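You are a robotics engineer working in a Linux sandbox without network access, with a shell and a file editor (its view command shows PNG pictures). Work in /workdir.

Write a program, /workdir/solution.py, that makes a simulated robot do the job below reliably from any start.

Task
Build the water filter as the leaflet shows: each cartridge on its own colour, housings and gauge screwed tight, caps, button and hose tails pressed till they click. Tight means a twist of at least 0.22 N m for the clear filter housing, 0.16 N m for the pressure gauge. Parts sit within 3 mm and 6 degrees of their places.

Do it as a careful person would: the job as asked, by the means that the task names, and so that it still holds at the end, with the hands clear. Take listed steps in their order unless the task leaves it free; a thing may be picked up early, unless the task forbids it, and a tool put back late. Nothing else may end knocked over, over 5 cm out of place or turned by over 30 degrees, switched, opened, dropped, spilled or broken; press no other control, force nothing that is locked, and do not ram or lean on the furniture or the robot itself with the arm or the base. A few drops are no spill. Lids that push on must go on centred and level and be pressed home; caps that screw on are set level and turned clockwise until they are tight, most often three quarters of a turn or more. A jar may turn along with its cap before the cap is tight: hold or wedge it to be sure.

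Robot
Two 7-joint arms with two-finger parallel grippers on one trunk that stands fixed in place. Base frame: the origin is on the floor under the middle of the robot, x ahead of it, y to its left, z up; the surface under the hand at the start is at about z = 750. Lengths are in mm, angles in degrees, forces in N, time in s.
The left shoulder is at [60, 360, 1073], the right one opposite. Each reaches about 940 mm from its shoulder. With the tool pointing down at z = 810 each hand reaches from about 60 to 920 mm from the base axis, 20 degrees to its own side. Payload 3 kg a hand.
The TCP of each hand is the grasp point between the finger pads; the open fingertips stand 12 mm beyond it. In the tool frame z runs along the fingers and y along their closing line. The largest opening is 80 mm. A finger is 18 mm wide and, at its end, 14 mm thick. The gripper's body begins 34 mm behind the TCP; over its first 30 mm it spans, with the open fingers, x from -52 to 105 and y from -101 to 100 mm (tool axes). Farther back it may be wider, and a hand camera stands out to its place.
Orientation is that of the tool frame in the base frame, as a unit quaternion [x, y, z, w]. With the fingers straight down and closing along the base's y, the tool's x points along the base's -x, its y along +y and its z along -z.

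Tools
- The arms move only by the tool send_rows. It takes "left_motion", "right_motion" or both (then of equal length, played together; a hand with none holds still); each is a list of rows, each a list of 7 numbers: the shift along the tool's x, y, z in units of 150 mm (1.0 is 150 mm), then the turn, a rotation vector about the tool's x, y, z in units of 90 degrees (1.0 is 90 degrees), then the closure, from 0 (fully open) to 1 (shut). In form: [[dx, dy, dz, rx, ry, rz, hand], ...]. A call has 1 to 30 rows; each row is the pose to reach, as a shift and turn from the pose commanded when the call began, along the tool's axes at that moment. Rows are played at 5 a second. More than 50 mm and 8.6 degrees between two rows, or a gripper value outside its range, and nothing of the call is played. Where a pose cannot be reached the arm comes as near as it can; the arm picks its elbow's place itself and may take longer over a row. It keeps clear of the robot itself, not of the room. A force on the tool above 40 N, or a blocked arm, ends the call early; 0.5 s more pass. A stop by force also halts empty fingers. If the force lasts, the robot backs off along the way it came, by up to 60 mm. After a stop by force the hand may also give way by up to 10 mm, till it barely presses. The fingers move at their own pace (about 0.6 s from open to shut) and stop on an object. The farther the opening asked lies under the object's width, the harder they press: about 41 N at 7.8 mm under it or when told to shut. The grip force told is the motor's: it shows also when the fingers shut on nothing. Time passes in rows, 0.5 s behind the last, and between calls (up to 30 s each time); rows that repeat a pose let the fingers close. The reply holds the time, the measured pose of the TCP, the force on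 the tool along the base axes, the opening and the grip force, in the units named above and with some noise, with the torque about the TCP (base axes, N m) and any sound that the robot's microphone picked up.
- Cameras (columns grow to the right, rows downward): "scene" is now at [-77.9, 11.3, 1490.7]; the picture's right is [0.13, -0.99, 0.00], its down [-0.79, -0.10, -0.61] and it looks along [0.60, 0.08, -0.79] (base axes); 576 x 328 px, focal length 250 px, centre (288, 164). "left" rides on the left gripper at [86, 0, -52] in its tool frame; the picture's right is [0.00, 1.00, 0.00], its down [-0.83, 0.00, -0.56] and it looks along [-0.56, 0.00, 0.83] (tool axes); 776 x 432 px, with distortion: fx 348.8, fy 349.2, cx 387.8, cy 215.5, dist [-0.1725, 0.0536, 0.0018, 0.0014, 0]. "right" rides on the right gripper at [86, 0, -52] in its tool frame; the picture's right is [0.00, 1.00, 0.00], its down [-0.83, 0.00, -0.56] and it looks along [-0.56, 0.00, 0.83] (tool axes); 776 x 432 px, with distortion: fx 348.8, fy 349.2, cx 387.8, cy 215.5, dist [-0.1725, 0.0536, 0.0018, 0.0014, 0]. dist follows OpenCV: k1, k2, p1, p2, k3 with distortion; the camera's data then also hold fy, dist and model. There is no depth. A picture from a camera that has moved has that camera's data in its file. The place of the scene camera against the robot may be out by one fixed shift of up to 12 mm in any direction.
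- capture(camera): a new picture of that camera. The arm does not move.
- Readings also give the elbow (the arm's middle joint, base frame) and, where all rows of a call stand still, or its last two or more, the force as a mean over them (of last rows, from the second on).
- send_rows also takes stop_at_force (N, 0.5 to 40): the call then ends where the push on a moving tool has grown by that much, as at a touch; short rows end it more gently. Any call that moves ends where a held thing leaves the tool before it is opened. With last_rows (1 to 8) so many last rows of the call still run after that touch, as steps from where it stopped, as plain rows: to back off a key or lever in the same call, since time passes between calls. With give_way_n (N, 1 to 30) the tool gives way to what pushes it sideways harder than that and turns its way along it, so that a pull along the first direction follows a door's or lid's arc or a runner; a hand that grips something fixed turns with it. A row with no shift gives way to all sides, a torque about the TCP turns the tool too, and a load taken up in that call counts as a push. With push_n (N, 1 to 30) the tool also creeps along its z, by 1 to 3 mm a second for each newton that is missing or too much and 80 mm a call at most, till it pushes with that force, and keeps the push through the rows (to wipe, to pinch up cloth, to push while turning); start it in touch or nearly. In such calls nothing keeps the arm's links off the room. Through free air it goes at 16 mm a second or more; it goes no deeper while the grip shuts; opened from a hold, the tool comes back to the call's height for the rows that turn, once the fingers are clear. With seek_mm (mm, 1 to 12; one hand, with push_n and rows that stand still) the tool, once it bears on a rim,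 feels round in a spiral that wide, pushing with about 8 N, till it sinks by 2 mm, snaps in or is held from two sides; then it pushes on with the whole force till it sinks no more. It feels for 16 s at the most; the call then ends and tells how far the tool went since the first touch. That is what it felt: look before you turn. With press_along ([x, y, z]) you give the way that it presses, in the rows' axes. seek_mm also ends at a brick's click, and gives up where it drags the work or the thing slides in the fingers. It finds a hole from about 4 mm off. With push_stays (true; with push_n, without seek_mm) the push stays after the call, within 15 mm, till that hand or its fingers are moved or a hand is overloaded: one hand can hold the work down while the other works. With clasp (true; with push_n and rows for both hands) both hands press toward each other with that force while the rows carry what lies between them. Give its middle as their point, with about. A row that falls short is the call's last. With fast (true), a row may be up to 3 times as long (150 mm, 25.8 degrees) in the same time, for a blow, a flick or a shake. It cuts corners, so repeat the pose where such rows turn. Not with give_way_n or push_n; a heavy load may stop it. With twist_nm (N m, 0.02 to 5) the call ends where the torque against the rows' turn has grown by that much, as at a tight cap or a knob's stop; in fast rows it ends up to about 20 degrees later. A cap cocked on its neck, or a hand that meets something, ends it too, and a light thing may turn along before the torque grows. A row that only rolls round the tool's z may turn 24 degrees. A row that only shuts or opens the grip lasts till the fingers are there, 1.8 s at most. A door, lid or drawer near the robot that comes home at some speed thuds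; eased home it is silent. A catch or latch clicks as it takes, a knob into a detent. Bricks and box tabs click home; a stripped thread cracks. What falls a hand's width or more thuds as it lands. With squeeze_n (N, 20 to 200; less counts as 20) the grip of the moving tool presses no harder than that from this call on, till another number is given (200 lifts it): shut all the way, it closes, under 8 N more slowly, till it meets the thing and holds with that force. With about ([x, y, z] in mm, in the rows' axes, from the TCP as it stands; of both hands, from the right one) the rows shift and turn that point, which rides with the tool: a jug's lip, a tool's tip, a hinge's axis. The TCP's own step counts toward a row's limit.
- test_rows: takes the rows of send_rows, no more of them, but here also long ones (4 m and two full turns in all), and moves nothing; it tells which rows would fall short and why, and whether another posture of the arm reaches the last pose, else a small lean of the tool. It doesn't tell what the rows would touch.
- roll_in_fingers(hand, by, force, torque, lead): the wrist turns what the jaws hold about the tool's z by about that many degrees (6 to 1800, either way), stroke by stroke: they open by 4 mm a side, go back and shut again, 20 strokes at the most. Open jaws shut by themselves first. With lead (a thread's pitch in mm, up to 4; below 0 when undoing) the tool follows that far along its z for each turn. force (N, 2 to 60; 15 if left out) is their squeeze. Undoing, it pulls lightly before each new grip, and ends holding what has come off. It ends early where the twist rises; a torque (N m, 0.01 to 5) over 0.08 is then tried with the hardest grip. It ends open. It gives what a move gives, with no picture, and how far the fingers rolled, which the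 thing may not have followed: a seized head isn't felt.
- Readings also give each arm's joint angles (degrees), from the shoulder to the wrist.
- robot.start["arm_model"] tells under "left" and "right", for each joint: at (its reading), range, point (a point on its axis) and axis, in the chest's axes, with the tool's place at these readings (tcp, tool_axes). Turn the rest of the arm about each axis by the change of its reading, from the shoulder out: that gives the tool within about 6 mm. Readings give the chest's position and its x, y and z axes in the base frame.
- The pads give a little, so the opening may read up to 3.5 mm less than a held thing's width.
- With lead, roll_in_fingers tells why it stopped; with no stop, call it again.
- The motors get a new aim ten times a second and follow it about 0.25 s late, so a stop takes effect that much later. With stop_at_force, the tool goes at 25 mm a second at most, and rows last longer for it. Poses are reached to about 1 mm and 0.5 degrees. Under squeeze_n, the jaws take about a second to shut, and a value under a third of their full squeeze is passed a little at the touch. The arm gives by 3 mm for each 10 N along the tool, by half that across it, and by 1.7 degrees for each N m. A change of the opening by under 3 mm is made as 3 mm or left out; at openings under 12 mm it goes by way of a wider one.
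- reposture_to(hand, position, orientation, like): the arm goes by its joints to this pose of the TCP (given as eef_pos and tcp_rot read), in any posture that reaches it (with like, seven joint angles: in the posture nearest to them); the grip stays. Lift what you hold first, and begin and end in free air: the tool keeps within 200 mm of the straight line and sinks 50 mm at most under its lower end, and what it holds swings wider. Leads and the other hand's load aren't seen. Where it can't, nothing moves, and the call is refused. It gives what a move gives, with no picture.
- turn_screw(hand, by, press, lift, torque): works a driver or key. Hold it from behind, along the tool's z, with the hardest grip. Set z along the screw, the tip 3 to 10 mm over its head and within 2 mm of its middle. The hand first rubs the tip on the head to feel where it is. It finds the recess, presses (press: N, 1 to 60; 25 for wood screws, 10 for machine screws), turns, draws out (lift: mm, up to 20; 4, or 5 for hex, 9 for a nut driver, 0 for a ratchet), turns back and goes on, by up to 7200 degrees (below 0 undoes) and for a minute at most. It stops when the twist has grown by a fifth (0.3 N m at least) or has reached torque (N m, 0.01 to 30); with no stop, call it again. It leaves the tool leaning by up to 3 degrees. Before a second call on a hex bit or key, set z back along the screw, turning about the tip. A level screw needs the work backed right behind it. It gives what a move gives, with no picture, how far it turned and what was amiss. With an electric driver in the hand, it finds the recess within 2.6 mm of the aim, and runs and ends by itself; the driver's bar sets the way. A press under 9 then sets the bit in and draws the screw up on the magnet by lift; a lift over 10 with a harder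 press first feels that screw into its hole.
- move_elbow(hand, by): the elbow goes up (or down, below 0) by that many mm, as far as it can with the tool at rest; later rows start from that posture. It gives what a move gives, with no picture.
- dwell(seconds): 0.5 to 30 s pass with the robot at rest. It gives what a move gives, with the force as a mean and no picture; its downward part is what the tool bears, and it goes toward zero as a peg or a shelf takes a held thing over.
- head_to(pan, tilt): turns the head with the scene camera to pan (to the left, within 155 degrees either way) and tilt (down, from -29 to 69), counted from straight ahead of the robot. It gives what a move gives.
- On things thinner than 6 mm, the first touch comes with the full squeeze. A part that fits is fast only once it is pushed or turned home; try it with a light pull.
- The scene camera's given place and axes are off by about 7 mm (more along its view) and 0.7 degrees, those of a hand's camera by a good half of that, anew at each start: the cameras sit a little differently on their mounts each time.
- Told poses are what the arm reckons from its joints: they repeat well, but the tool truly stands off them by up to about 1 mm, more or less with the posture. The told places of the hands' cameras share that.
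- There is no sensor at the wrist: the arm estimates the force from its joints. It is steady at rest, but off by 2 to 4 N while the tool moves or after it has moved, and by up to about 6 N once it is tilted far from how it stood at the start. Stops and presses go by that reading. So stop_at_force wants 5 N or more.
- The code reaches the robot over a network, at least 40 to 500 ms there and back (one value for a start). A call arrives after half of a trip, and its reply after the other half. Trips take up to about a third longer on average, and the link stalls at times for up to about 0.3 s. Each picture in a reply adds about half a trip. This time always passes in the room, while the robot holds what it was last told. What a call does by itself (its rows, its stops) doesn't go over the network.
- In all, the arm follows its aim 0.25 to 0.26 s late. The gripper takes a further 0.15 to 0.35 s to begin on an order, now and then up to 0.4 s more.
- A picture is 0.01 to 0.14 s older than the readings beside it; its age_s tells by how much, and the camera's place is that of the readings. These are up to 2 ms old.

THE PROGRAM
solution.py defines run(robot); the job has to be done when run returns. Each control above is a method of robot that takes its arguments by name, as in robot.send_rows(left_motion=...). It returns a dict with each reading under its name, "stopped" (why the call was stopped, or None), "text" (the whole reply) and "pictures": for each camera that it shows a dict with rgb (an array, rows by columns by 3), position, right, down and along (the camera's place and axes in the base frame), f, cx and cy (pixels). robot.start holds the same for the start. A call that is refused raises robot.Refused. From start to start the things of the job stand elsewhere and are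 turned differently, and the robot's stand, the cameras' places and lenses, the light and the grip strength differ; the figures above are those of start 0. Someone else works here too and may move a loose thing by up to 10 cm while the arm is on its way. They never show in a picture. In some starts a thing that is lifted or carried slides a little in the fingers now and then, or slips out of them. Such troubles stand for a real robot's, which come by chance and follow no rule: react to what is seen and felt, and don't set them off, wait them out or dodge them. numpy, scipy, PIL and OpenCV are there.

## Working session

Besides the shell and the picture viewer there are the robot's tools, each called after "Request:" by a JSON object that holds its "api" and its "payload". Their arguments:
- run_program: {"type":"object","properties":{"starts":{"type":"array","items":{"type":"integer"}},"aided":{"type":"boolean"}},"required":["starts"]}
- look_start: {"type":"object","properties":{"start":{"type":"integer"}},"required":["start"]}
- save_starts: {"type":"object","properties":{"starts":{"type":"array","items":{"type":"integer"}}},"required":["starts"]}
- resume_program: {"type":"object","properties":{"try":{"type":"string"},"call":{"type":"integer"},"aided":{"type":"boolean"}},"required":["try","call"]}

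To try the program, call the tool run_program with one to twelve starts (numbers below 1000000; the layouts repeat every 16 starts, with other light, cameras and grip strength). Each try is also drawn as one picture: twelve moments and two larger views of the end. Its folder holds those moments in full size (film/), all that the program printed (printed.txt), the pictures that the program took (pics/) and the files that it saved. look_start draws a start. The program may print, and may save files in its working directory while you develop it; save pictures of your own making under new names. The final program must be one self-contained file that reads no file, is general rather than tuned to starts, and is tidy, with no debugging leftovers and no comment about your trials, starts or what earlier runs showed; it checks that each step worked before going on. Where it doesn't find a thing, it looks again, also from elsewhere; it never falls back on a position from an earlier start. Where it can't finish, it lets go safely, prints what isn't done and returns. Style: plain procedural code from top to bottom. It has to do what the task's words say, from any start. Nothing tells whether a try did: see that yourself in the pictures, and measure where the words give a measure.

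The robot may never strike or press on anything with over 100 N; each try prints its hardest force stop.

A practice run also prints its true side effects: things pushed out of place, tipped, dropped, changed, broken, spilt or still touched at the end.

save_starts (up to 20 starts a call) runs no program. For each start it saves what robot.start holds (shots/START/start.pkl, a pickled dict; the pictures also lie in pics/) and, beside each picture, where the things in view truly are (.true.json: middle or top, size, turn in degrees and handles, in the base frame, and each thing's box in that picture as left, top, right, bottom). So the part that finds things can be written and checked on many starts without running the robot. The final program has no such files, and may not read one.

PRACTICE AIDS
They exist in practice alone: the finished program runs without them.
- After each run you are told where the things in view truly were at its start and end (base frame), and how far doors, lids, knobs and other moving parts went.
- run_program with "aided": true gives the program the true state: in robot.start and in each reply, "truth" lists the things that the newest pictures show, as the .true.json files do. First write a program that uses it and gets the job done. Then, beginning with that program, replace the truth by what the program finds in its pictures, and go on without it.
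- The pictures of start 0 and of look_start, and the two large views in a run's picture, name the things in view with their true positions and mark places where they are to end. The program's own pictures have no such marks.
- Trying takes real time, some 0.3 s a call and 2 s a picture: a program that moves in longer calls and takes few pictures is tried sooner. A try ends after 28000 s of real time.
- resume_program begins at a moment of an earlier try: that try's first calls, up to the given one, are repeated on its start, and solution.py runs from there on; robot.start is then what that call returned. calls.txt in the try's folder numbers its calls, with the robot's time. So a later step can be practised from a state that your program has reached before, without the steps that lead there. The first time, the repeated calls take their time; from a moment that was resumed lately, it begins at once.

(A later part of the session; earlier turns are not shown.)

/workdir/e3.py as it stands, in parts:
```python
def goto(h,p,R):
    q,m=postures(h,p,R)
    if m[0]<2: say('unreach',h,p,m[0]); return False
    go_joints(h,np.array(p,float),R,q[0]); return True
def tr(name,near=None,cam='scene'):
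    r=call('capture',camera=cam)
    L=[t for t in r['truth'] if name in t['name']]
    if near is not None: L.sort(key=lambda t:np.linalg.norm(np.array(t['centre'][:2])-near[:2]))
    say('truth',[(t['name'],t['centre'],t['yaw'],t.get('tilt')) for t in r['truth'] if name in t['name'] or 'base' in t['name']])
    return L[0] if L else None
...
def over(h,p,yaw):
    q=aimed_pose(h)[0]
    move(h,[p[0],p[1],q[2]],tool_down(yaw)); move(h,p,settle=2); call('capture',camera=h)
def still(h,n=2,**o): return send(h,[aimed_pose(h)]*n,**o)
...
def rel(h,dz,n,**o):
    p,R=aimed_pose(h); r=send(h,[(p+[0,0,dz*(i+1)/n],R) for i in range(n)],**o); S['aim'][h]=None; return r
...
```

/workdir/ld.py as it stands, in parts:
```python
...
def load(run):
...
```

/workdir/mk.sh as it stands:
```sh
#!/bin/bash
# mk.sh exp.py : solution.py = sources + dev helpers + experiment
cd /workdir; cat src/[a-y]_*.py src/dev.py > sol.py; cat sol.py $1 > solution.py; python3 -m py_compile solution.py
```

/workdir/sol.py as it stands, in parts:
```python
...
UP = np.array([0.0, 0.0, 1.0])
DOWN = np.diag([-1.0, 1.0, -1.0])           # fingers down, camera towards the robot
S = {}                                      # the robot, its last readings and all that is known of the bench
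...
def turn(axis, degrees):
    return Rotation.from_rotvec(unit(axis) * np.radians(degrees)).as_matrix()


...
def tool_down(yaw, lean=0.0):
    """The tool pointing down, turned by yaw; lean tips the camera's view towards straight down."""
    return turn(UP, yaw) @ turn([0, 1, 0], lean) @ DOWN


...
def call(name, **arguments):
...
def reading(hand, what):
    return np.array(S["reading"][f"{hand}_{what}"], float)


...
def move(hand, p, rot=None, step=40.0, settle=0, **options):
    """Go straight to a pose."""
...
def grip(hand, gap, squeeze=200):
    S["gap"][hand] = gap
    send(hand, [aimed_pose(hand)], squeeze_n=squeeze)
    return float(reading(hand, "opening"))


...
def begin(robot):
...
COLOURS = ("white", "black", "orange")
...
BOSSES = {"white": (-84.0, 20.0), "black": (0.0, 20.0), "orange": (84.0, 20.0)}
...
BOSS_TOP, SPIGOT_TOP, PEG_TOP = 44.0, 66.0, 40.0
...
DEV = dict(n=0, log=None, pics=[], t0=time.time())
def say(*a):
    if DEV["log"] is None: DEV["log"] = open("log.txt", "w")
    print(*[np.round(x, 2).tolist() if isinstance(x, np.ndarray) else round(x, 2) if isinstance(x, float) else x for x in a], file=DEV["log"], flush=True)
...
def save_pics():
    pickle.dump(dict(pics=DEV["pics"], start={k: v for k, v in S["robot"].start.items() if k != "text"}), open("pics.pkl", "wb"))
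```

```bash
cd /workdir && cut -c1-300 runs/009_start5/log.txt | grep -v "^#[0-9]* capture" | grep -E "truth|push|STOP|roll|stop_at|squeeze|heard" | sed "s/('blue filter base'/(base/"; cat runs/009_start5/printed.txt | head; grep -n -B1 -A3 roll runs/009_start5/calls.txt | head -20
```

```text
#6 send_r t=99.5 rt=84 {'squeeze_n': 20} R [445.9, -288.3, 779.5] F[-0.5, 0.0, -0.3] T[0.02, 0.03, -0.08] o54.7/19.2 q7=-44.6 
#7 send_r t=100.6 rt=85  R [445.4, -288.0, 794.5] F[-0.8, 0.9, -0.7] T[-0.07, -0.07, -0.04] o36.7/0.1 q7=-43.9 STOP stopped in row 2 (right hand): the held thing left the tool; cp is now the measured one
#14 send_r t=109.2 rt=93 {'squeeze_n': 20} R [353.5, -289.8, 774.2] F[0.3, 0.0, -0.6] T[-0.02, 0.05, 0.04] o54.7/16.8 q7=-43.7 
#15 send_r t=110.5 rt=95  R [352.9, -289.7, 788.5] F[0.1, 0.6, -0.8] T[-0.22, 0.14, -0.14] o37.2/0.0 q7=-42.8 STOP stopped in row 2 (right hand): the held thing left the tool; cp is now the measured one
#22 send_r t=119.4 rt=106 {'squeeze_n': 200} R [537.1, -290.2, 778.6] F[-0.7, 0.6, 0.1] T[-0.09, -0.02, 0.1] o54.7/30.5 q7=-42.2 
#23 send_r t=120.5 rt=108  R [536.7, -290.1, 794.0] F[-0.4, 0.0, -1.3] T[-0.03, 0.08, -0.14] o22.8/0.0 q7=-41.6 STOP stopped in row 2 (right hand): the held thing left the tool; cp is now the measured one
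#32 send_r t=135.4 rt=119 {'squeeze_n': 200} L [564.8, 258.2, 844.8] F[0.1, 0.2, 2.6] T[-0.05, -0.06, -0.03] o32.4/29.6 q7=12.5 
#39 send_r t=145.1 rt=132 {'stop_at_force': 7} L [501.2, 55.3, 890.6] F[0.5, 0.5, 0.8] T[-0.07, 0.08, -0.16] o32.4/29.9 q7=50.3 STOP stopped in row 10 (left hand): F changed by as much as was asked; cp now lies on the row's line, as far along as the tool got
truth [(base, [481.0, 51.0, 790.0], -78.0, 0), ('black carbon cartridge', [501.0, 55.0, 857.0], 5.0, 0)]
#41 send_r t=147.1 rt=137 {'push_n': 12} L [501.3, 55.1, 890.6] F[-0.5, 2.7, 11.1] T[-0.03, 0.16, -0.17] o32.4/30.8 q7=50.4 
truth [(base, [481.0, 51.0, 790.0], -78.0, 0), ('black carbon cartridge', [501.0, 55.0, 857.0], 5.0, 0)]
#43 send_r t=149.0 rt=141 {'squeeze_n': 200} L [501.2, 55.1, 890.6] F[0.9, 1.3, 0.2] T[-0.13, 0.12, -0.13] o60.2/0.1 q7=50.3 
truth [(base, [481.0, 51.0, 790.0], -78.0, 0), ('black carbon cartridge', [501.0, 55.0, 856.0], 5.0, 0)]
truth [(base, [481.0, 51.0, 790.0], -78.0, 0), ('green end cap', [328.0, -134.0, 764.0], -172.0, 0), ('green end cap', [466.0, -149.0, 764.0], 166.0, 0), ('green end cap', [597.0, -200.0, 762.0], 163.0, 26)]
#53 send_r t=163.1 rt=151 {'squeeze_n': 200} R [466.1, -149.2, 774.3] F[-1.2, 0.0, 0.3] T[-0.07, 0.02, -0.07] o24.7/30.3 q7=29.9 
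#61 send_r t=173.2 rt=165 {'stop_at_force': 6} R [500.6, 55.8, 919.2] F[-0.7, -0.3, 0.9] T[-0.03, 0.07, 0.16] o24.7/29.3 q7=35.2 STOP stopped in row 7 (right hand): F changed by as much as was asked; cp now lies on the row's line, as far along as the tool got
truth [(base, [481.0, 51.0, 790.0], -78.0, 0), ('green end cap', [328.0, -134.0, 764.0], -172.0, 0), ('green end cap', [501.0, 55.0, 910.0], 180.0, 0), ('green end cap', [597.0, -200.0, 762.0], 163.0, 26)]
#63 send_r t=175.4 rt=170 {'push_n': 8} R [500.9, 55.7, 917.9] F[-0.9, 1.1, 5.1] T[0.05, 0.07, 0.0] o24.7/30.4 q7=35.2  heard: snap
#64 send_r t=177.2 rt=172 {'push_n': 12} R [501.1, 56.1, 917.8] F[-2.3, -0.5, 12.8] T[0.01, 0.04, 0.0] o24.7/29.8 q7=35.2 
#65 send_r t=179.1 rt=175 {'push_n': 16} R [501.4, 56.2, 917.8] F[-3.2, -1.6, 16.6] T[-0.01, 0.03, -0.02] o24.7/29.5 q7=35.3 
#66 send_r t=181.0 rt=178 {'push_n': 20} R [501.3, 56.1, 917.6] F[-2.5, -2.0, 17.9] T[0.05, -0.08, -0.04] o24.7/29.7 q7=35.4 
#67 send_r t=182.9 rt=181 {'push_n': 24} R [501.6, 56.8, 916.8] F[-2.3, -3.5, 23.8] T[-0.01, 0.02, 0.07] o24.7/30.2 q7=35.4 
#68 send_r t=184.8 rt=184 {'push_n': 30} R [502.0, 57.1, 916.7] F[-2.8, -4.2, 29.4] T[-0.06, 0.03, 0.06] o24.7/30.0 q7=35.5 
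truth [(base, [481.0, 51.0, 790.0], -78.0, 0), ('green end cap', [328.0, -134.0, 764.0], -172.0, 0), ('green end cap', [502.0, 57.0, 909.0], 179.0, 1), ('green end cap', [597.0, -200.0, 762.0], 163.0, 26)]
truth [(base, [481.0, 51.0, 790.0], -78.0, 0), ('green end cap', [328.0, -134.0, 764.0], -172.0, 0), ('green end cap', [502.0, 56.0, 909.0], 179.0, 0), ('green end cap', [597.0, -200.0, 762.0], 163.0, 26)]
#75 send_r t=191.8 rt=201 {'squeeze_n': 200} R [501.1, 56.3, 916.5] F[-0.5, -0.5, -0.8] T[0.06, 0.02, 0.05] o39.6/0.0 q7=35.3 
truth [(base, [481.0, 51.0, 790.0], -78.0, 0), ('green end cap', [328.0, -134.0, 764.0], -172.0, 0), ('green end cap', [502.0, 56.0, 909.0], 180.0, 0), ('green end cap', [597.0, -200.0, 762.0], 163.0, 26)]
43-43 58.6 s capture
44:44 60.9 s roll_in_fingers
45-45 61.1 s capture
46:46 63.4 s roll_in_fingers
47-47 63.6 s capture
48-48 65.2 s send_rows
49-49 66.5 s send_rows
```

```bash
cd /workdir && cat e2h.py > e3.py; cat >> e3.py <<'E'
def run(robot):
    begin(robot); DEV['tq']=1; h='right'
    goto('left',[300,520,1120],DOWN); goto(h,[445,-290,900],DOWN)
    for x,z,gap,sq in ((445,778,0,20),(353,778,54,200),(537,783,0,20)):
        S['gap'][h]=75
        move(h,[x,-290,900]); move(h,[x,-290,800]); move(h,[x,-290,z],step=10,settle=1)
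        grip(h,gap,sq); still(h,4); call('capture',camera=h)
        for i in range(4):
            rel(h,2,2); tr('ring',cam=h)
        rel(h,20,4); tr('ring',cam=h)
        rel(h,-25,4); grip(h,75); rel(h,60,2)
    save_pics()
E
./mk.sh e3.py
```

```text
(no output)
```

Request:
{"api": "run_program", "payload": {"starts": [5], "aided": true}}

```text
start 5: the program ran to its end; ended at 65 s after 59 calls; force stops 1, the hardest at 40 N; side effects: none; picture: runs/010_start5/film.png
truly, at the start (base frame, mm): blue filter base middle [481.0, 51.0, 790.0], turned -78.0 degrees; red sealing ring middle [353.0, -289.0, 772.0], turned -90.0 degrees; white sediment cartridge middle [450.0, 255.0, 810.0], turned 104.0 degrees; red sealing ring middle [445.0, -290.0, 772.0], turned -90.0 degrees; black carbon cartridge middle [565.0, 258.0, 810.0], turned -7.0 degrees; red sealing ring middle [537.0, -290.0, 772.0], turned -90.0 degrees; orange resin cartridge middle [398.0, 268.0, 810.0], turned -13.0 degrees; brass hose tail middle [330.0, 189.0, 766.0], turned -82.0 degrees; brass hose tail middle [333.0, 117.0, 766.0], turned -98.0 degrees; yellow air vent button middle [330.0, -6.0, 766.0], turned 113.0 degrees; pressure gauge middle [380.0, -151.0, 772.0], turned 86.0 degrees; green end cap middle [329.0, -134.0, 764.0], turned -172.0 degrees; green end cap middle [467.0, -149.0, 764.0], turned 166.0 degrees; green end cap middle [597.0, -200.0, 762.0], turned 164.0 degrees; clear filter housing middle [322.0, 340.0, 784.0], turned 12.0 degrees; clear filter housing middle [431.0, 403.0, 783.0], turned 40.0 degrees
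truly, at the end (base frame, mm): blue filter base middle [481.0, 51.0, 790.0], turned -78.0 degrees; red sealing ring middle [353.0, -290.0, 772.0], turned -91.0 degrees; white sediment cartridge middle [450.0, 255.0, 810.0], turned 104.0 degrees; red sealing ring middle [444.0, -290.0, 772.0], turned -94.0 degrees; black carbon cartridge middle [565.0, 258.0, 810.0], turned -7.0 degrees; red sealing ring middle [536.0, -292.0, 772.0], turned -90.0 degrees; orange resin cartridge middle [398.0, 268.0, 810.0], turned -13.0 degrees; brass hose tail middle [330.0, 189.0, 766.0], turned -82.0 degrees; brass hose tail middle [333.0, 117.0, 766.0], turned -98.0 degrees; yellow air vent button middle [330.0, -6.0, 766.0], turned 113.0 degrees; pressure gauge middle [380.0, -152.0, 772.0], turned 86.0 degrees; green end cap middle [329.0, -134.0, 764.0], turned -172.0 degrees; green end cap middle [467.0, -149.0, 764.0], turned 166.0 degrees; green end cap middle [597.0, -200.0, 762.0], turned 164.0 degrees; clear filter housing middle [322.0, 340.0, 784.0], turned 12.0 degrees; clear filter housing middle [431.0, 402.0, 783.0], turned 39.0 degrees
```

```bash
cd /workdir && cut -c1-200 runs/010_start5/log.txt | grep -v "^#[0-9]* capture" | sed "s/('blue filter base'/(base/;s/red sealing //g" | tail -n +5 | cut -c1-170;  python3 - <<'E'
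import pickle,cv2,numpy as np
d=pickle.load(open('runs/010_start5/pics.pkl','rb'))
P=d['pics']
ims=[e['pic']['rgb'][::-1,::-1,::-1][0:260,200:580].copy() for e in P]
cv2.imwrite('v/a.png',np.hstack([np.vstack(ims[i:i+6]) for i in (0,6,12)]))
E
```

```text
#5 send_r t=7.9 rt=5  R [444.7, -290.3, 777.4] F[-0.8, 0.1, -0.5] T[0.02, 0.03, 0.03] o74.9/0.1 q7=11.6 
#6 send_r t=10.0 rt=6 {'squeeze_n': 20} R [444.6, -290.3, 777.4] F[-0.8, 0.2, -0.5] T[-0.01, 0.02, 0.04] o54.7/20.0 q7=11.6 
#7 send_r t=11.4 rt=7  R [444.6, -290.3, 777.4] F[-0.9, 0.3, -0.5] T[0.0, 0.02, 0.02] o54.7/20.0 q7=11.6 
#9 send_r t=13.7 rt=12  R [444.8, -290.0, 779.8] F[-0.6, 0.1, -1.2] T[-0.06, 0.04, -0.14] o54.5/19.5 q7=11.7 
truth [(base, [481.0, 51.0, 790.0], -78.0, 0), ('ring', [353.0, -290.0, 772.0], -90.0, 0), ('ring', [445.0, -291.0, 772.0], -90.0, 1), ('ring', [537.0
#11 send_r t=15.6 rt=15  R [445.1, -290.0, 782.4] F[-0.5, -0.1, -1.4] T[0.0, 0.08, -0.04] o53.8/20.3 q7=11.7 
truth [(base, [481.0, 51.0, 790.0], -78.0, 0), ('ring', [353.0, -290.0, 772.0], -90.0, 0), ('ring', [445.0, -291.0, 773.0], -91.0, 1), ('ring', [537.0
#13 send_r t=17.9 rt=20  R [444.8, -289.9, 785.3] F[-1.5, 0.2, -0.7] T[-0.1, -0.12, -0.02] o25.4/15.9 q7=11.5 STOP stopped in row 2 (right hand): the held thing left the 
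truth [(base, [481.0, 51.0, 790.0], -78.0, 0), ('ring', [353.0, -290.0, 772.0], -90.0, 0), ('ring', [444.0, -290.0, 775.0], -94.0, 0), ('ring', [537.0
#15 send_r t=19.3 rt=23  R [444.8, -289.9, 786.7] F[-1.2, 0.3, -0.7] T[-0.11, -0.01, -0.07] o25.2/17.8 q7=11.5 
truth [(base, [481.0, 51.0, 790.0], -78.0, 0), ('ring', [353.0, -290.0, 772.0], -90.0, 0), ('ring', [444.0, -290.0, 777.0], -94.0, 0), ('ring', [537.0
#17 send_r t=21.1 rt=25  R [445.1, -289.9, 807.0] F[-0.5, -0.9, -0.8] T[0.07, 0.05, -0.03] o25.2/17.6 q7=11.1 
truth [(base, [481.0, 51.0, 790.0], -78.0, 0), ('ring', [353.0, -290.0, 772.0], -90.0, 0), ('ring', [445.0, -290.0, 797.0], -94.0, 0), ('ring', [537.0
#19 send_r t=23.1 rt=28  R [444.7, -289.8, 785.3] F[-0.1, 0.9, -1.3] T[-0.21, 0.11, 0.05] o25.2/17.9 q7=11.5 STOP stopped in row 4 (right hand): F passed its limit at 40 
#20 send_r t=25.0 rt=31 {'squeeze_n': 200} R [444.6, -289.8, 785.3] F[-0.2, 1.0, -1.2] T[-0.23, 0.1, 0.07] o75.1/0.0 q7=11.5 
#21 send_r t=26.0 rt=31  R [444.8, -290.0, 845.0] F[0.3, 0.0, -1.5] T[-0.03, 0.11, -0.02] o75.1/0.0 q7=10.4 
#22 send_r t=27.3 rt=32  R [352.9, -289.8, 900.3] F[0.6, -0.2, -1.7] T[0.11, 0.14, 0.02] o75.1/0.0 q7=11.5 
#23 send_r t=28.6 rt=33  R [352.8, -289.6, 800.6] F[-0.3, 0.1, -0.6] T[0.03, 0.0, 0.02] o75.1/0.0 q7=14.8 
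#24 send_r t=30.1 rt=34  R [352.6, -289.8, 778.7] F[-0.2, -0.9, -0.6] T[0.1, 0.03, 0.1] o75.1/0.0 q7=16.8 
#25 send_r t=32.1 rt=36 {'squeeze_n': 200} R [352.6, -289.8, 778.9] F[0.0, -0.6, -0.6] T[0.08, 0.06, 0.07] o55.2/6.3 q7=16.8 
#26 send_r t=33.6 rt=37  R [352.6, -289.8, 778.9] F[0.0, -0.7, -0.7] T[0.08, 0.06, 0.08] o55.2/5.8 q7=16.8 
#28 send_r t=34.9 rt=40  R [352.8, -289.9, 780.2] F[0.1, -0.6, -1.1] T[0.01, 0.13, 0.09] o54.0/3.2 q7=16.8 STOP stopped in row 2 (right hand): the held thing left the too
truth [(base, [481.0, 51.0, 790.0], -78.0, 0), ('ring', [353.0, -290.0, 773.0], -90.0, 2), ('ring', [444.0, -290.0, 772.0], -94.0, 0), ('ring', [537.0
#30 send_r t=36.2 rt=43  R [352.8, -289.8, 782.6] F[0.1, 0.1, -0.7] T[0.02, 0.03, -0.06] o54.0/1.7 q7=16.7 STOP stopped in row 2 (right hand): the held thing left the too
truth [(base, [481.0, 51.0, 790.0], -78.0, 0), ('ring', [353.0, -290.0, 773.0], -90.0, 1), ('ring', [444.0, -290.0, 772.0], -94.0, 0), ('ring', [537.0
#32 send_r t=37.9 rt=46  R [352.8, -289.9, 784.8] F[-0.1, 0.0, -0.6] T[-0.15, 0.01, -0.1] o54.7/3.1 q7=16.7 STOP stopped in row 2 (right hand): the held thing left the to
truth [(base, [481.0, 51.0, 790.0], -78.0, 0), ('ring', [353.0, -290.0, 772.0], -90.0, 1), ('ring', [444.0, -290.0, 772.0], -94.0, 0), ('ring', [537.0
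#34 send_r t=39.2 rt=48  R [352.9, -289.9, 787.0] F[-0.3, -0.8, 1.1] T[-0.01, 0.1, -0.06] o53.8/0.4 q7=16.5 STOP stopped in row 2 (right hand): the held thing left the to
truth [(base, [481.0, 51.0, 790.0], -78.0, 0), ('ring', [353.0, -290.0, 772.0], -91.0, 0), ('ring', [444.0, -290.0, 772.0], -94.0, 0), ('ring', [537.0
#36 send_r t=40.9 rt=51  R [352.6, -289.8, 807.3] F[-0.4, 0.1, -0.2] T[0.02, -0.03, -0.18] o53.5/0.0 q7=13.7 
truth [(base, [481.0, 51.0, 790.0], -78.0, 0), ('ring', [353.0, -290.0, 772.0], -91.0, 0), ('ring', [444.0, -290.0, 772.0], -94.0, 0), ('ring', [537.0
#38 send_r t=42.7 rt=54  R [353.2, -289.7, 786.7] F[-3.2, -3.2, 16.0] T[0.22, 0.18, 0.16] o53.5/0.1 q7=16.5 
#39 send_r t=44.4 rt=56 {'squeeze_n': 200} R [353.2, -289.6, 786.9] F[-0.8, -1.1, -0.2] T[0.09, -0.08, 0.05] o74.6/0.1 q7=16.3 
#40 send_r t=45.6 rt=57  R [353.0, -289.5, 841.7] F[-1.7, -0.3, -0.3] T[-0.01, 0.05, 0.0] o74.6/0.1 q7=10.6 
#41 send_r t=47.3 rt=57  R [537.4, -290.6, 900.4] F[-0.7, 0.4, -0.3] T[-0.16, -0.03, 0.06] o74.6/0.0 q7=9.0 
#42 send_r t=48.6 rt=58  R [536.4, -289.9, 800.0] F[-0.6, 0.0, -0.2] T[-0.01, 0.09, 0.07] o74.6/0.0 q7=11.5 
#43 send_r t=49.9 rt=59  R [537.2, -290.0, 783.1] F[0.2, 0.3, 0.0] T[-0.02, 0.07, 0.1] o74.6/0.0 q7=11.9 
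#44 send_r t=51.8 rt=61 {'squeeze_n': 20} R [537.1, -290.0, 783.2] F[0.3, 0.3, -0.1] T[-0.02, 0.08, 0.09] o54.7/18.0 q7=11.9 
#45 send_r t=53.3 rt=64  R [537.1, -290.0, 783.2] F[0.3, 0.3, -0.3] T[-0.02, 0.08, 0.1] o54.7/17.3 q7=11.9 
#47 send_r t=55.2 rt=68  R [537.1, -289.9, 785.4] F[0.2, 0.3, -0.3] T[-0.05, 0.08, -0.04] o53.8/21.2 q7=11.9 
truth [(base, [481.0, 51.0, 790.0], -78.0, 0), ('ring', [353.0, -290.0, 772.0], -91.0, 0), ('ring', [444.0, -290.0, 772.0], -94.0, 0), ('ring', [537.0
#49 send_r t=56.5 rt=71  R [537.0, -289.9, 787.5] F[0.2, 0.0, -1.5] T[0.08, 0.09, -0.03] o48.0/0.0 q7=11.9 STOP stopped in row 2 (right hand): the held thing left the too
truth [(base, [481.0, 51.0, 790.0], -78.0, 0), ('ring', [353.0, -290.0, 772.0], -91.0, 0), ('ring', [444.0, -290.0, 772.0], -94.0, 0), ('ring', [537.0
#51 send_r t=57.9 rt=74  R [536.9, -289.9, 789.7] F[0.1, 0.8, -1.3] T[-0.08, 0.08, -0.08] o6.2/0.1 q7=11.9 
truth [(base, [481.0, 51.0, 790.0], -78.0, 0), ('ring', [353.0, -290.0, 772.0], -91.0, 0), ('ring', [444.0, -290.0, 772.0], -94.0, 0), ('ring', [537.0
#53 send_r t=59.3 rt=76  R [536.9, -289.7, 791.9] F[-0.1, 0.2, -2.5] T[-0.1, 0.09, -0.11] o0.0/4.4 q7=11.9 
truth [(base, [481.0, 51.0, 790.0], -78.0, 0), ('ring', [353.0, -290.0, 772.0], -91.0, 0), ('ring', [444.0, -290.0, 772.0], -94.0, 0), ('ring', [537.0
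#55 send_r t=61.0 rt=78  R [536.9, -290.0, 811.7] F[0.0, 0.2, -0.3] T[-0.15, 0.1, -0.1] o0.0/3.9 q7=11.4 
truth [(base, [481.0, 51.0, 790.0], -78.0, 0), ('ring', [353.0, -290.0, 772.0], -91.0, 0), ('ring', [444.0, -290.0, 772.0], -94.0, 0), ('ring', [537.0
#57 send_r t=62.8 rt=80  R [536.9, -289.5, 786.5] F[-0.6, 1.2, -0.4] T[-0.13, -0.01, 0.14] o0.0/3.5 q7=11.9 
#58 send_r t=64.3 rt=81 {'squeeze_n': 200} R [537.5, -289.6, 786.6] F[-0.6, -0.6, -0.9] T[0.08, -0.05, 0.04] o75.6/0.0 q7=11.8 
#59 send_r t=65.4 rt=81  R [537.5, -290.0, 845.8] F[-0.5, -0.5, -1.7] T[-0.02, 0.01, 0.1] o75.6/0.0 q7=10.3 
```

View /workdir/v/a.png

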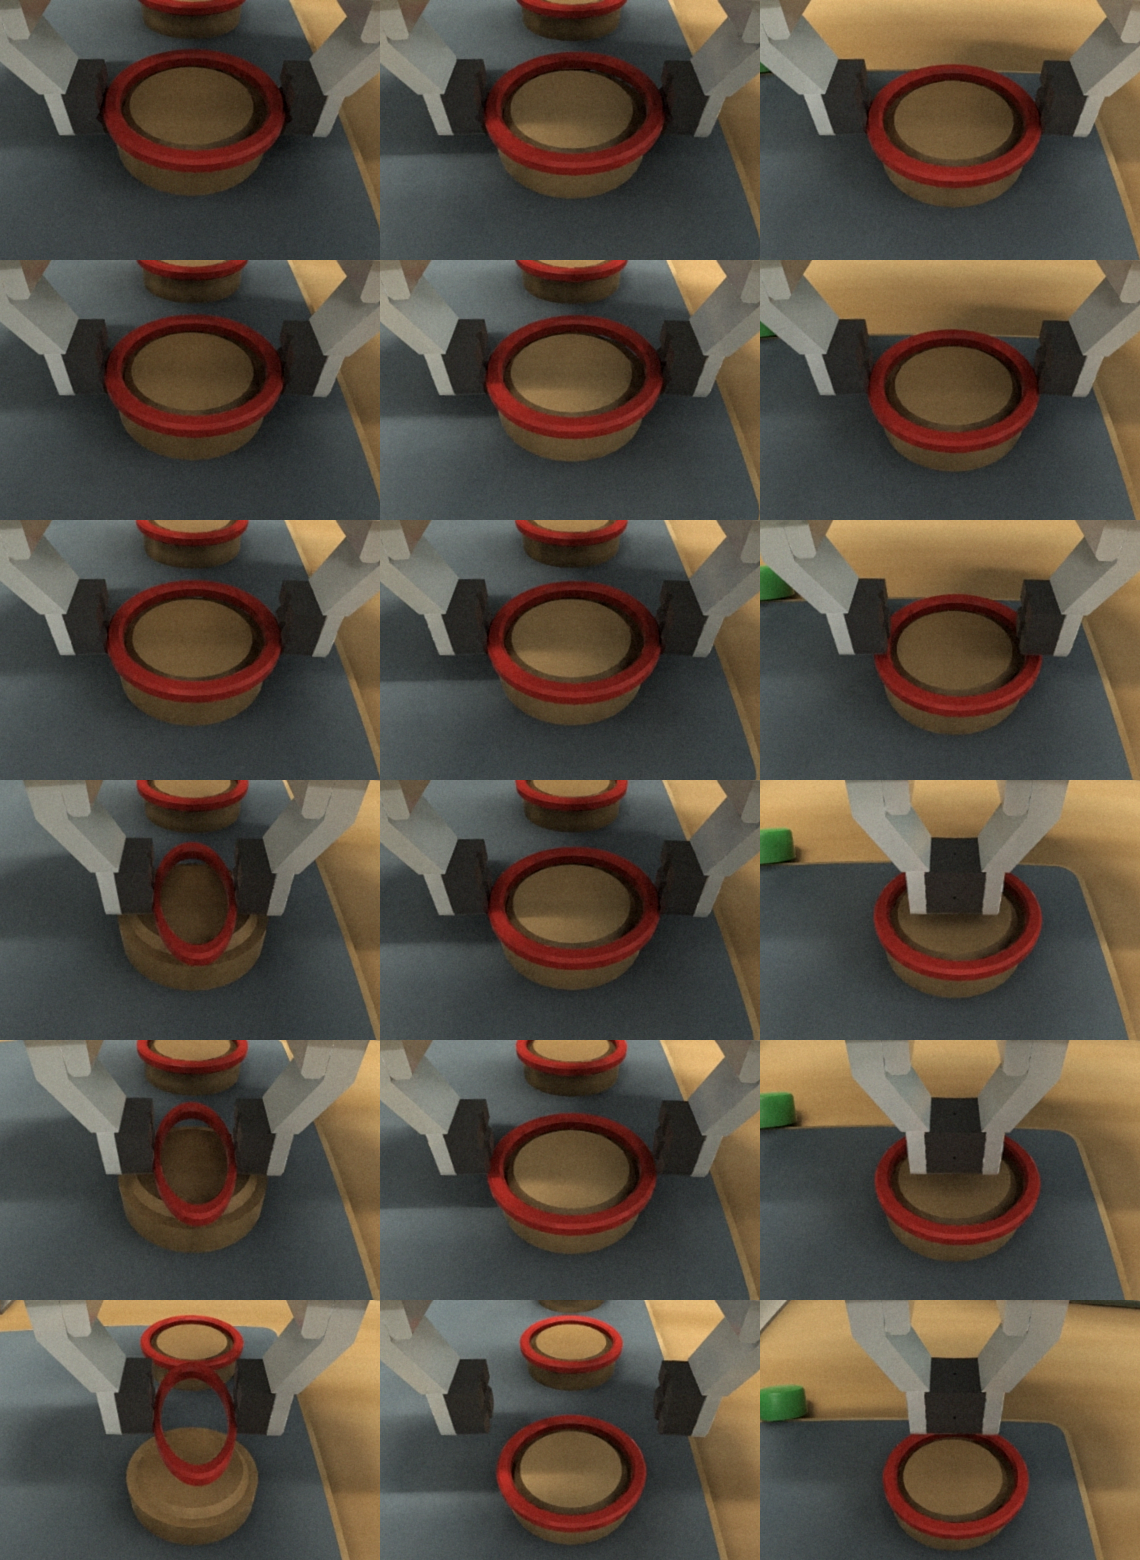

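```bash
cd /workdir
cat e2h.py > e3.py; cat >> e3.py <<'E'
def run(robot):
    begin(robot); h='right'; T=robot.start['truth']
    b=[t for t in T if 'base' in t['name']][0]; Rb=turn(UP,b['yaw']); pb=np.array(b['centre'])-[0,0,33.]
    at=lambda xy,z: pb+Rb@[xy[0],xy[1],z]
    rings=[t['centre'] for t in T if 'ring' in t['name']]
    goto('left',[300,520,1120],DOWN); goto(h,[445,-290,900],DOWN)
    for c,gap,col in zip(rings,(51,48,42),COLOURS):
        S['gap'][h]=70; x,y=c[:2]
        move(h,[x,y,900],DOWN); move(h,[x,y,800]); move(h,[x,y,774],step=10,settle=1)
        grip(h,gap,200)
        for i in range(4):
            if not move(h,[x,y,790],step=4)['stopped']: break
        move(h,[x,y,880]); tr('ring',np.array(c),cam=h)
        over(h,at(BOSSES[col],SPIGOT_TOP+15),12)
        rel(h,-45,15,stop_at_force=6); tr('ring',cam=h)
        grip(h,66); rel(h,80,3); tr('ring',cam=h)
    save_pics()
E
./mk.sh e3.py
```

```text
(no output)
```

Request:
{"api": "run_program", "payload": {"starts": [5], "aided": true}}

```text
start 5: the program ran to its end; ended at 71 s after 51 calls; force stops 0; side effects: none; picture: runs/011_start5/film.png
truly, at the start (base frame, mm): blue filter base middle [481.0, 51.0, 790.0], turned -78.0 degrees; red sealing ring middle [353.0, -289.0, 772.0], turned -90.0 degrees; white sediment cartridge middle [450.0, 255.0, 810.0], turned 104.0 degrees; red sealing ring middle [445.0, -290.0, 772.0], turned -90.0 degrees; black carbon cartridge middle [565.0, 258.0, 810.0], turned -7.0 degrees; red sealing ring middle [537.0, -290.0, 772.0], turned -90.0 degrees; orange resin cartridge middle [398.0, 268.0, 810.0], turned -13.0 degrees; brass hose tail middle [330.0, 189.0, 766.0], turned -82.0 degrees; brass hose tail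 middle [333.0, 117.0, 766.0], turned -98.0 degrees; yellow air vent button middle [330.0, -6.0, 766.0], turned 113.0 degrees; pressure gauge middle [380.0, -151.0, 772.0], turned 86.0 degrees; green end cap middle [329.0, -134.0, 764.0], turned -172.0 degrees; green end cap middle [467.0, -149.0, 764.0], turned 166.0 degrees; green end cap middle [597.0, -200.0, 762.0], turned 164.0 degrees; clear filter housing middle [322.0, 340.0, 784.0], turned 12.0 degrees; clear filter housing middle [431.0, 403.0, 783.0], turned 40.0 degrees
truly, at the end (base frame, mm): blue filter base middle [480.0, 50.0, 790.0], turned -78.0 degrees; red sealing ring middle [351.0, -290.0, 772.0], turned -91.0 degrees; white sediment cartridge middle [450.0, 254.0, 810.0], turned 104.0 degrees; red sealing ring middle [443.0, -291.0, 772.0], turned -92.0 degrees; black carbon cartridge middle [565.0, 257.0, 810.0], turned -7.0 degrees; red sealing ring middle [536.0, -291.0, 772.0], turned -91.0 degrees; orange resin cartridge middle [398.0, 268.0, 810.0], turned -13.0 degrees; brass hose tail middle [330.0, 189.0, 766.0], turned -83.0 degrees; brass hose tail middle [332.0, 117.0, 766.0], turned -100.0 degrees; yellow air vent button middle [329.0, -7.0, 766.0], turned 113.0 degrees; pressure gauge middle [378.0, -152.0, 772.0], turned 86.0 degrees; green end cap middle [327.0, -135.0, 764.0], turned -172.0 degrees; green end cap middle [465.0, -150.0, 764.0], turned 166.0 degrees; green end cap middle [596.0, -200.0, 762.0], turned 163.0 degrees; clear filter housing middle [321.0, 340.0, 784.0], turned 12.0 degrees; clear filter housing middle [431.0, 402.0, 783.0], turned 39.0 degrees
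```

```bash
cd /workdir && cut -c1-300 runs/011_start5/log.txt | grep -v "^#[0-9]* capture" | grep -E "truth|push|STOP|roll|stop_at|squeeze|heard" | sed "s/('blue filter base'/(base/;s/red sealing //g" | cut -c1-210;  python3 - <<'E'
import pickle,cv2,numpy as np
d=pickle.load(open('runs/011_start5/pics.pkl','rb'))
P=d['pics']
ims=[e['pic']['rgb'][::-1,::-1,::-1][0:300,170:610].copy() for e in P]
cv2.imwrite('v/a.png',np.vstack([np.hstack(ims[i:i+4]) for i in (0,4,8)]))
E
```

```text
#6 send_r t=9.4 rt=6 {'squeeze_n': 200} R [353.2, -289.2, 774.0] F[-0.7, 0.9, 0.3] o54.7/17.7 q7=17.4 
#7 send_r t=10.5 rt=7  R [353.2, -288.8, 781.4] F[-0.9, 0.2, -0.9] o50.4/4.7 q7=22.4 STOP stopped in row 3 (right hand): the held thing left the tool; cp is now the measured one
#8 send_r t=11.4 rt=8  R [353.5, -288.9, 787.0] F[-0.7, 0.2, -1.5] o50.6/0.6 q7=21.7 STOP stopped in row 3 (right hand): the held thing left the tool; cp is now the measured one
truth [(base, [481.0, 51.0, 790.0], -78.0, 0), ('ring', [353.0, -290.0, 772.0], -90.0, 0), ('ring', [445.0, -290.0, 772.0], -90.0, 0), ('ring', [537.0, -290.0, 772.0], -90.0, 0)]
#15 send_r t=22.4 rt=17 {'stop_at_force': 6} R [483.5, 137.2, 800.7] F[0.1, -0.9, -0.9] o50.6/0.2 q7=54.2 STOP stopped in row 15 (right hand): F changed by as much as was asked; cp now lies on the row's line, a
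truth [(base, [481.0, 51.0, 790.0], -78.0, 0), ('ring', [353.0, -290.0, 772.0], -90.0, 0), ('ring', [445.0, -290.0, 772.0], -90.0, 0), ('ring', [537.0, -290.0, 772.0], -90.0, 0)]
#17 send_r t=24.0 rt=21 {'squeeze_n': 200} R [483.6, 137.1, 800.7] F[-0.1, -0.9, -1.0] o65.5/0.1 q7=54.2 
truth [(base, [481.0, 51.0, 790.0], -78.0, 0), ('ring', [353.0, -290.0, 772.0], -90.0, 0), ('ring', [445.0, -290.0, 772.0], -90.0, 0), ('ring', [537.0, -290.0, 772.0], -90.0, 0)]
#23 send_r t=34.0 rt=30 {'squeeze_n': 200} R [445.4, -290.8, 774.0] F[-1.0, -0.3, -0.4] o54.5/29.4 q7=24.8 
#24 send_r t=35.6 rt=33  R [444.7, -291.1, 790.6] F[-0.8, -0.1, -1.9] o46.3/0.0 q7=22.5 STOP stopped in row 5 (right hand): the held thing left the tool; cp is now the measured one
truth [(base, [480.0, 50.0, 790.0], -78.0, 0), ('ring', [353.0, -290.0, 772.0], -91.0, 0), ('ring', [445.0, -291.0, 772.0], -92.0, 0), ('ring', [536.0, -291.0, 772.0], -90.0, 0)]
#31 send_r t=46.7 rt=43 {'stop_at_force': 6} R [500.1, 54.2, 800.5] F[-0.9, -0.6, 0.7] o46.3/0.1 q7=49.0 STOP stopped in row 15 (right hand): F changed by as much as was asked; cp now lies on the row's line, as
truth [(base, [480.0, 50.0, 790.0], -78.0, 0), ('ring', [353.0, -290.0, 772.0], -91.0, 0), ('ring', [445.0, -291.0, 772.0], -92.0, 0), ('ring', [536.0, -291.0, 772.0], -90.0, 0)]
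#33 send_r t=48.4 rt=46 {'squeeze_n': 200} R [500.3, 54.1, 800.6] F[-0.3, -0.6, 0.3] o66.5/0.0 q7=48.9 
truth [(base, [480.0, 50.0, 790.0], -78.0, 0), ('ring', [353.0, -290.0, 772.0], -91.0, 0), ('ring', [445.0, -291.0, 772.0], -92.0, 0), ('ring', [536.0, -291.0, 772.0], -90.0, 0)]
#39 send_r t=56.5 rt=54 {'squeeze_n': 200} R [538.3, -290.3, 774.7] F[0.0, 0.8, 0.6] o54.7/30.0 q7=22.9 
#40 send_r t=58.3 rt=58  R [538.3, -289.9, 790.8] F[-1.0, -0.2, 0.0] o39.6/0.0 q7=21.5 STOP stopped in row 5 (right hand): the held thing left the tool; cp is now the measured one
truth [(base, [480.0, 50.0, 790.0], -78.0, 0), ('ring', [351.0, -290.0, 772.0], -91.0, 0), ('ring', [443.0, -291.0, 772.0], -92.0, 0), ('ring', [536.0, -291.0, 772.0], -91.0, 0)]
#47 send_r t=67.9 rt=68 {'stop_at_force': 6} R [518.7, -26.7, 816.5] F[-1.3, 0.1, 1.0] o42.7/0.1 q7=40.3 STOP stopped in row 10 (right hand): F changed by as much as was asked; cp now lies on the row's line, as
truth [(base, [480.0, 50.0, 790.0], -78.0, 0), ('ring', [351.0, -290.0, 772.0], -91.0, 0), ('ring', [443.0, -291.0, 772.0], -92.0, 0), ('ring', [536.0, -291.0, 772.0], -91.0, 0)]
#49 send_r t=69.4 rt=71 {'squeeze_n': 200} R [518.8, -26.8, 816.5] F[-1.0, -0.1, 0.1] o65.5/0.0 q7=40.2 
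truth [(base, [480.0, 50.0, 790.0], -78.0, 0), ('ring', [351.0, -290.0, 772.0], -91.0, 0), ('ring', [443.0, -291.0, 772.0], -92.0, 0), ('ring', [536.0, -291.0, 772.0], -91.0, 0)]
```

View /workdir/v/a.png

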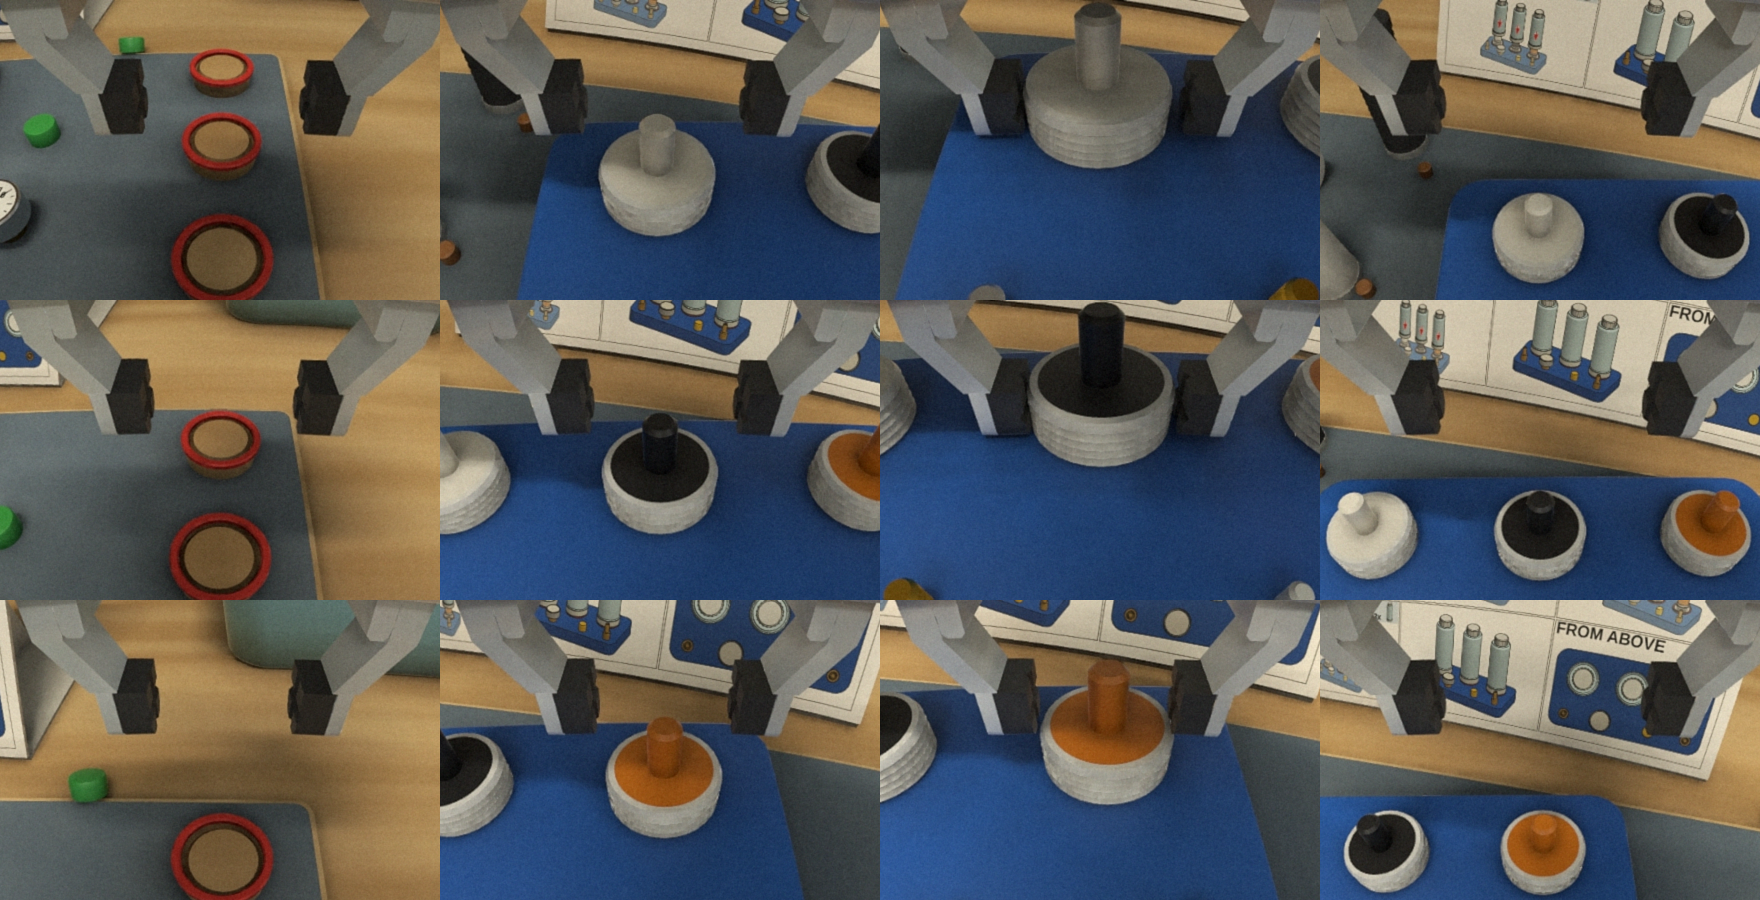

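```bash
cd /workdir
cat e2h.py > e3.py; cat >> e3.py <<'E'
def rz(h,c):
    L=[t for t in call('capture',camera=h)['truth'] if 'ring' in t['name']]
    L.sort(key=lambda t:np.linalg.norm(np.array(t['centre'][:2])-c[:2]))
    return (L[0]['centre'],L[0]['tilt']) if L else None
def run(robot):
    begin(robot); h='right'; T=robot.start['truth']; k=int(os.getcwd().split('start')[-1])//16
    rings=[t['centre'] for t in T if 'ring' in t['name']]
    goto('left',[300,520,1120],DOWN); goto(h,[445,-290,900],DOWN)
    X=[[('fast',774,53.5),('fast',774,52),('fast',778,50)],
       [('fast',778,54.5),('fast',778,45),('fast',774,0)],
       [('wall',785.5,19.5),('wall',785,22),('wall',785,24)],
       [('tip',782.5,0,786),('tip',782.5,46,786),('tip',781,36,786)],
       [('tip',779,0,786),('tip',779,46,786),('tip',779,36,785.5)],
       [('tip',776,46,786),('tip',776,0,786),('tip',776,50,786)]][k]
    for c,e in zip(rings,X):
        x,y=c[:2]; S['gap'][h]=70
        if e[0]=='wall': y+=e[2]; S['gap'][h]=20
        move(h,[x,y,880],DOWN); move(h,[x,y,800]); move(h,[x,y,e[1]],step=5,settle=1,**({'stop_at_force':6} if e[0]=='wall' else {}))
        out=[e,reading(h,'eef_pos')[2]]
        st=lambda:out.append((reading(h,'eef_pos')[2].item(),reading(h,'opening').item(),reading(h,'grasp_force').item()))
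        grip(h,0 if e[0]=='wall' else e[2],20 if e[0]=='wall' else 200); st()
        if e[0]=='tip':
            for i in range(4):
                if not move(h,[x,y,e[3]],step=1)['stopped']: break
            st(); still(h,3); st(); out.append(rz(h,c))
        for i in range(4):
            r=move(h,[x,y,820],step=45 if e[0]=='fast' else 8); st()
            if not r['stopped']: break
        out.append(rz(h,c)); still(h,10); st(); out.append(rz(h,c))
        say('RES',*out)
        move(h,[x,y,795]); grip(h,70); move(h,[x,y,880])
    save_pics(); call('head_to',pan=150,tilt=-20); goto(h,[250,-620,1200],tool_down(-90,-40)); goto('left',[250,620,1200],tool_down(90,-40))
E
./mk.sh e3.py
```

```text
(no output)
```

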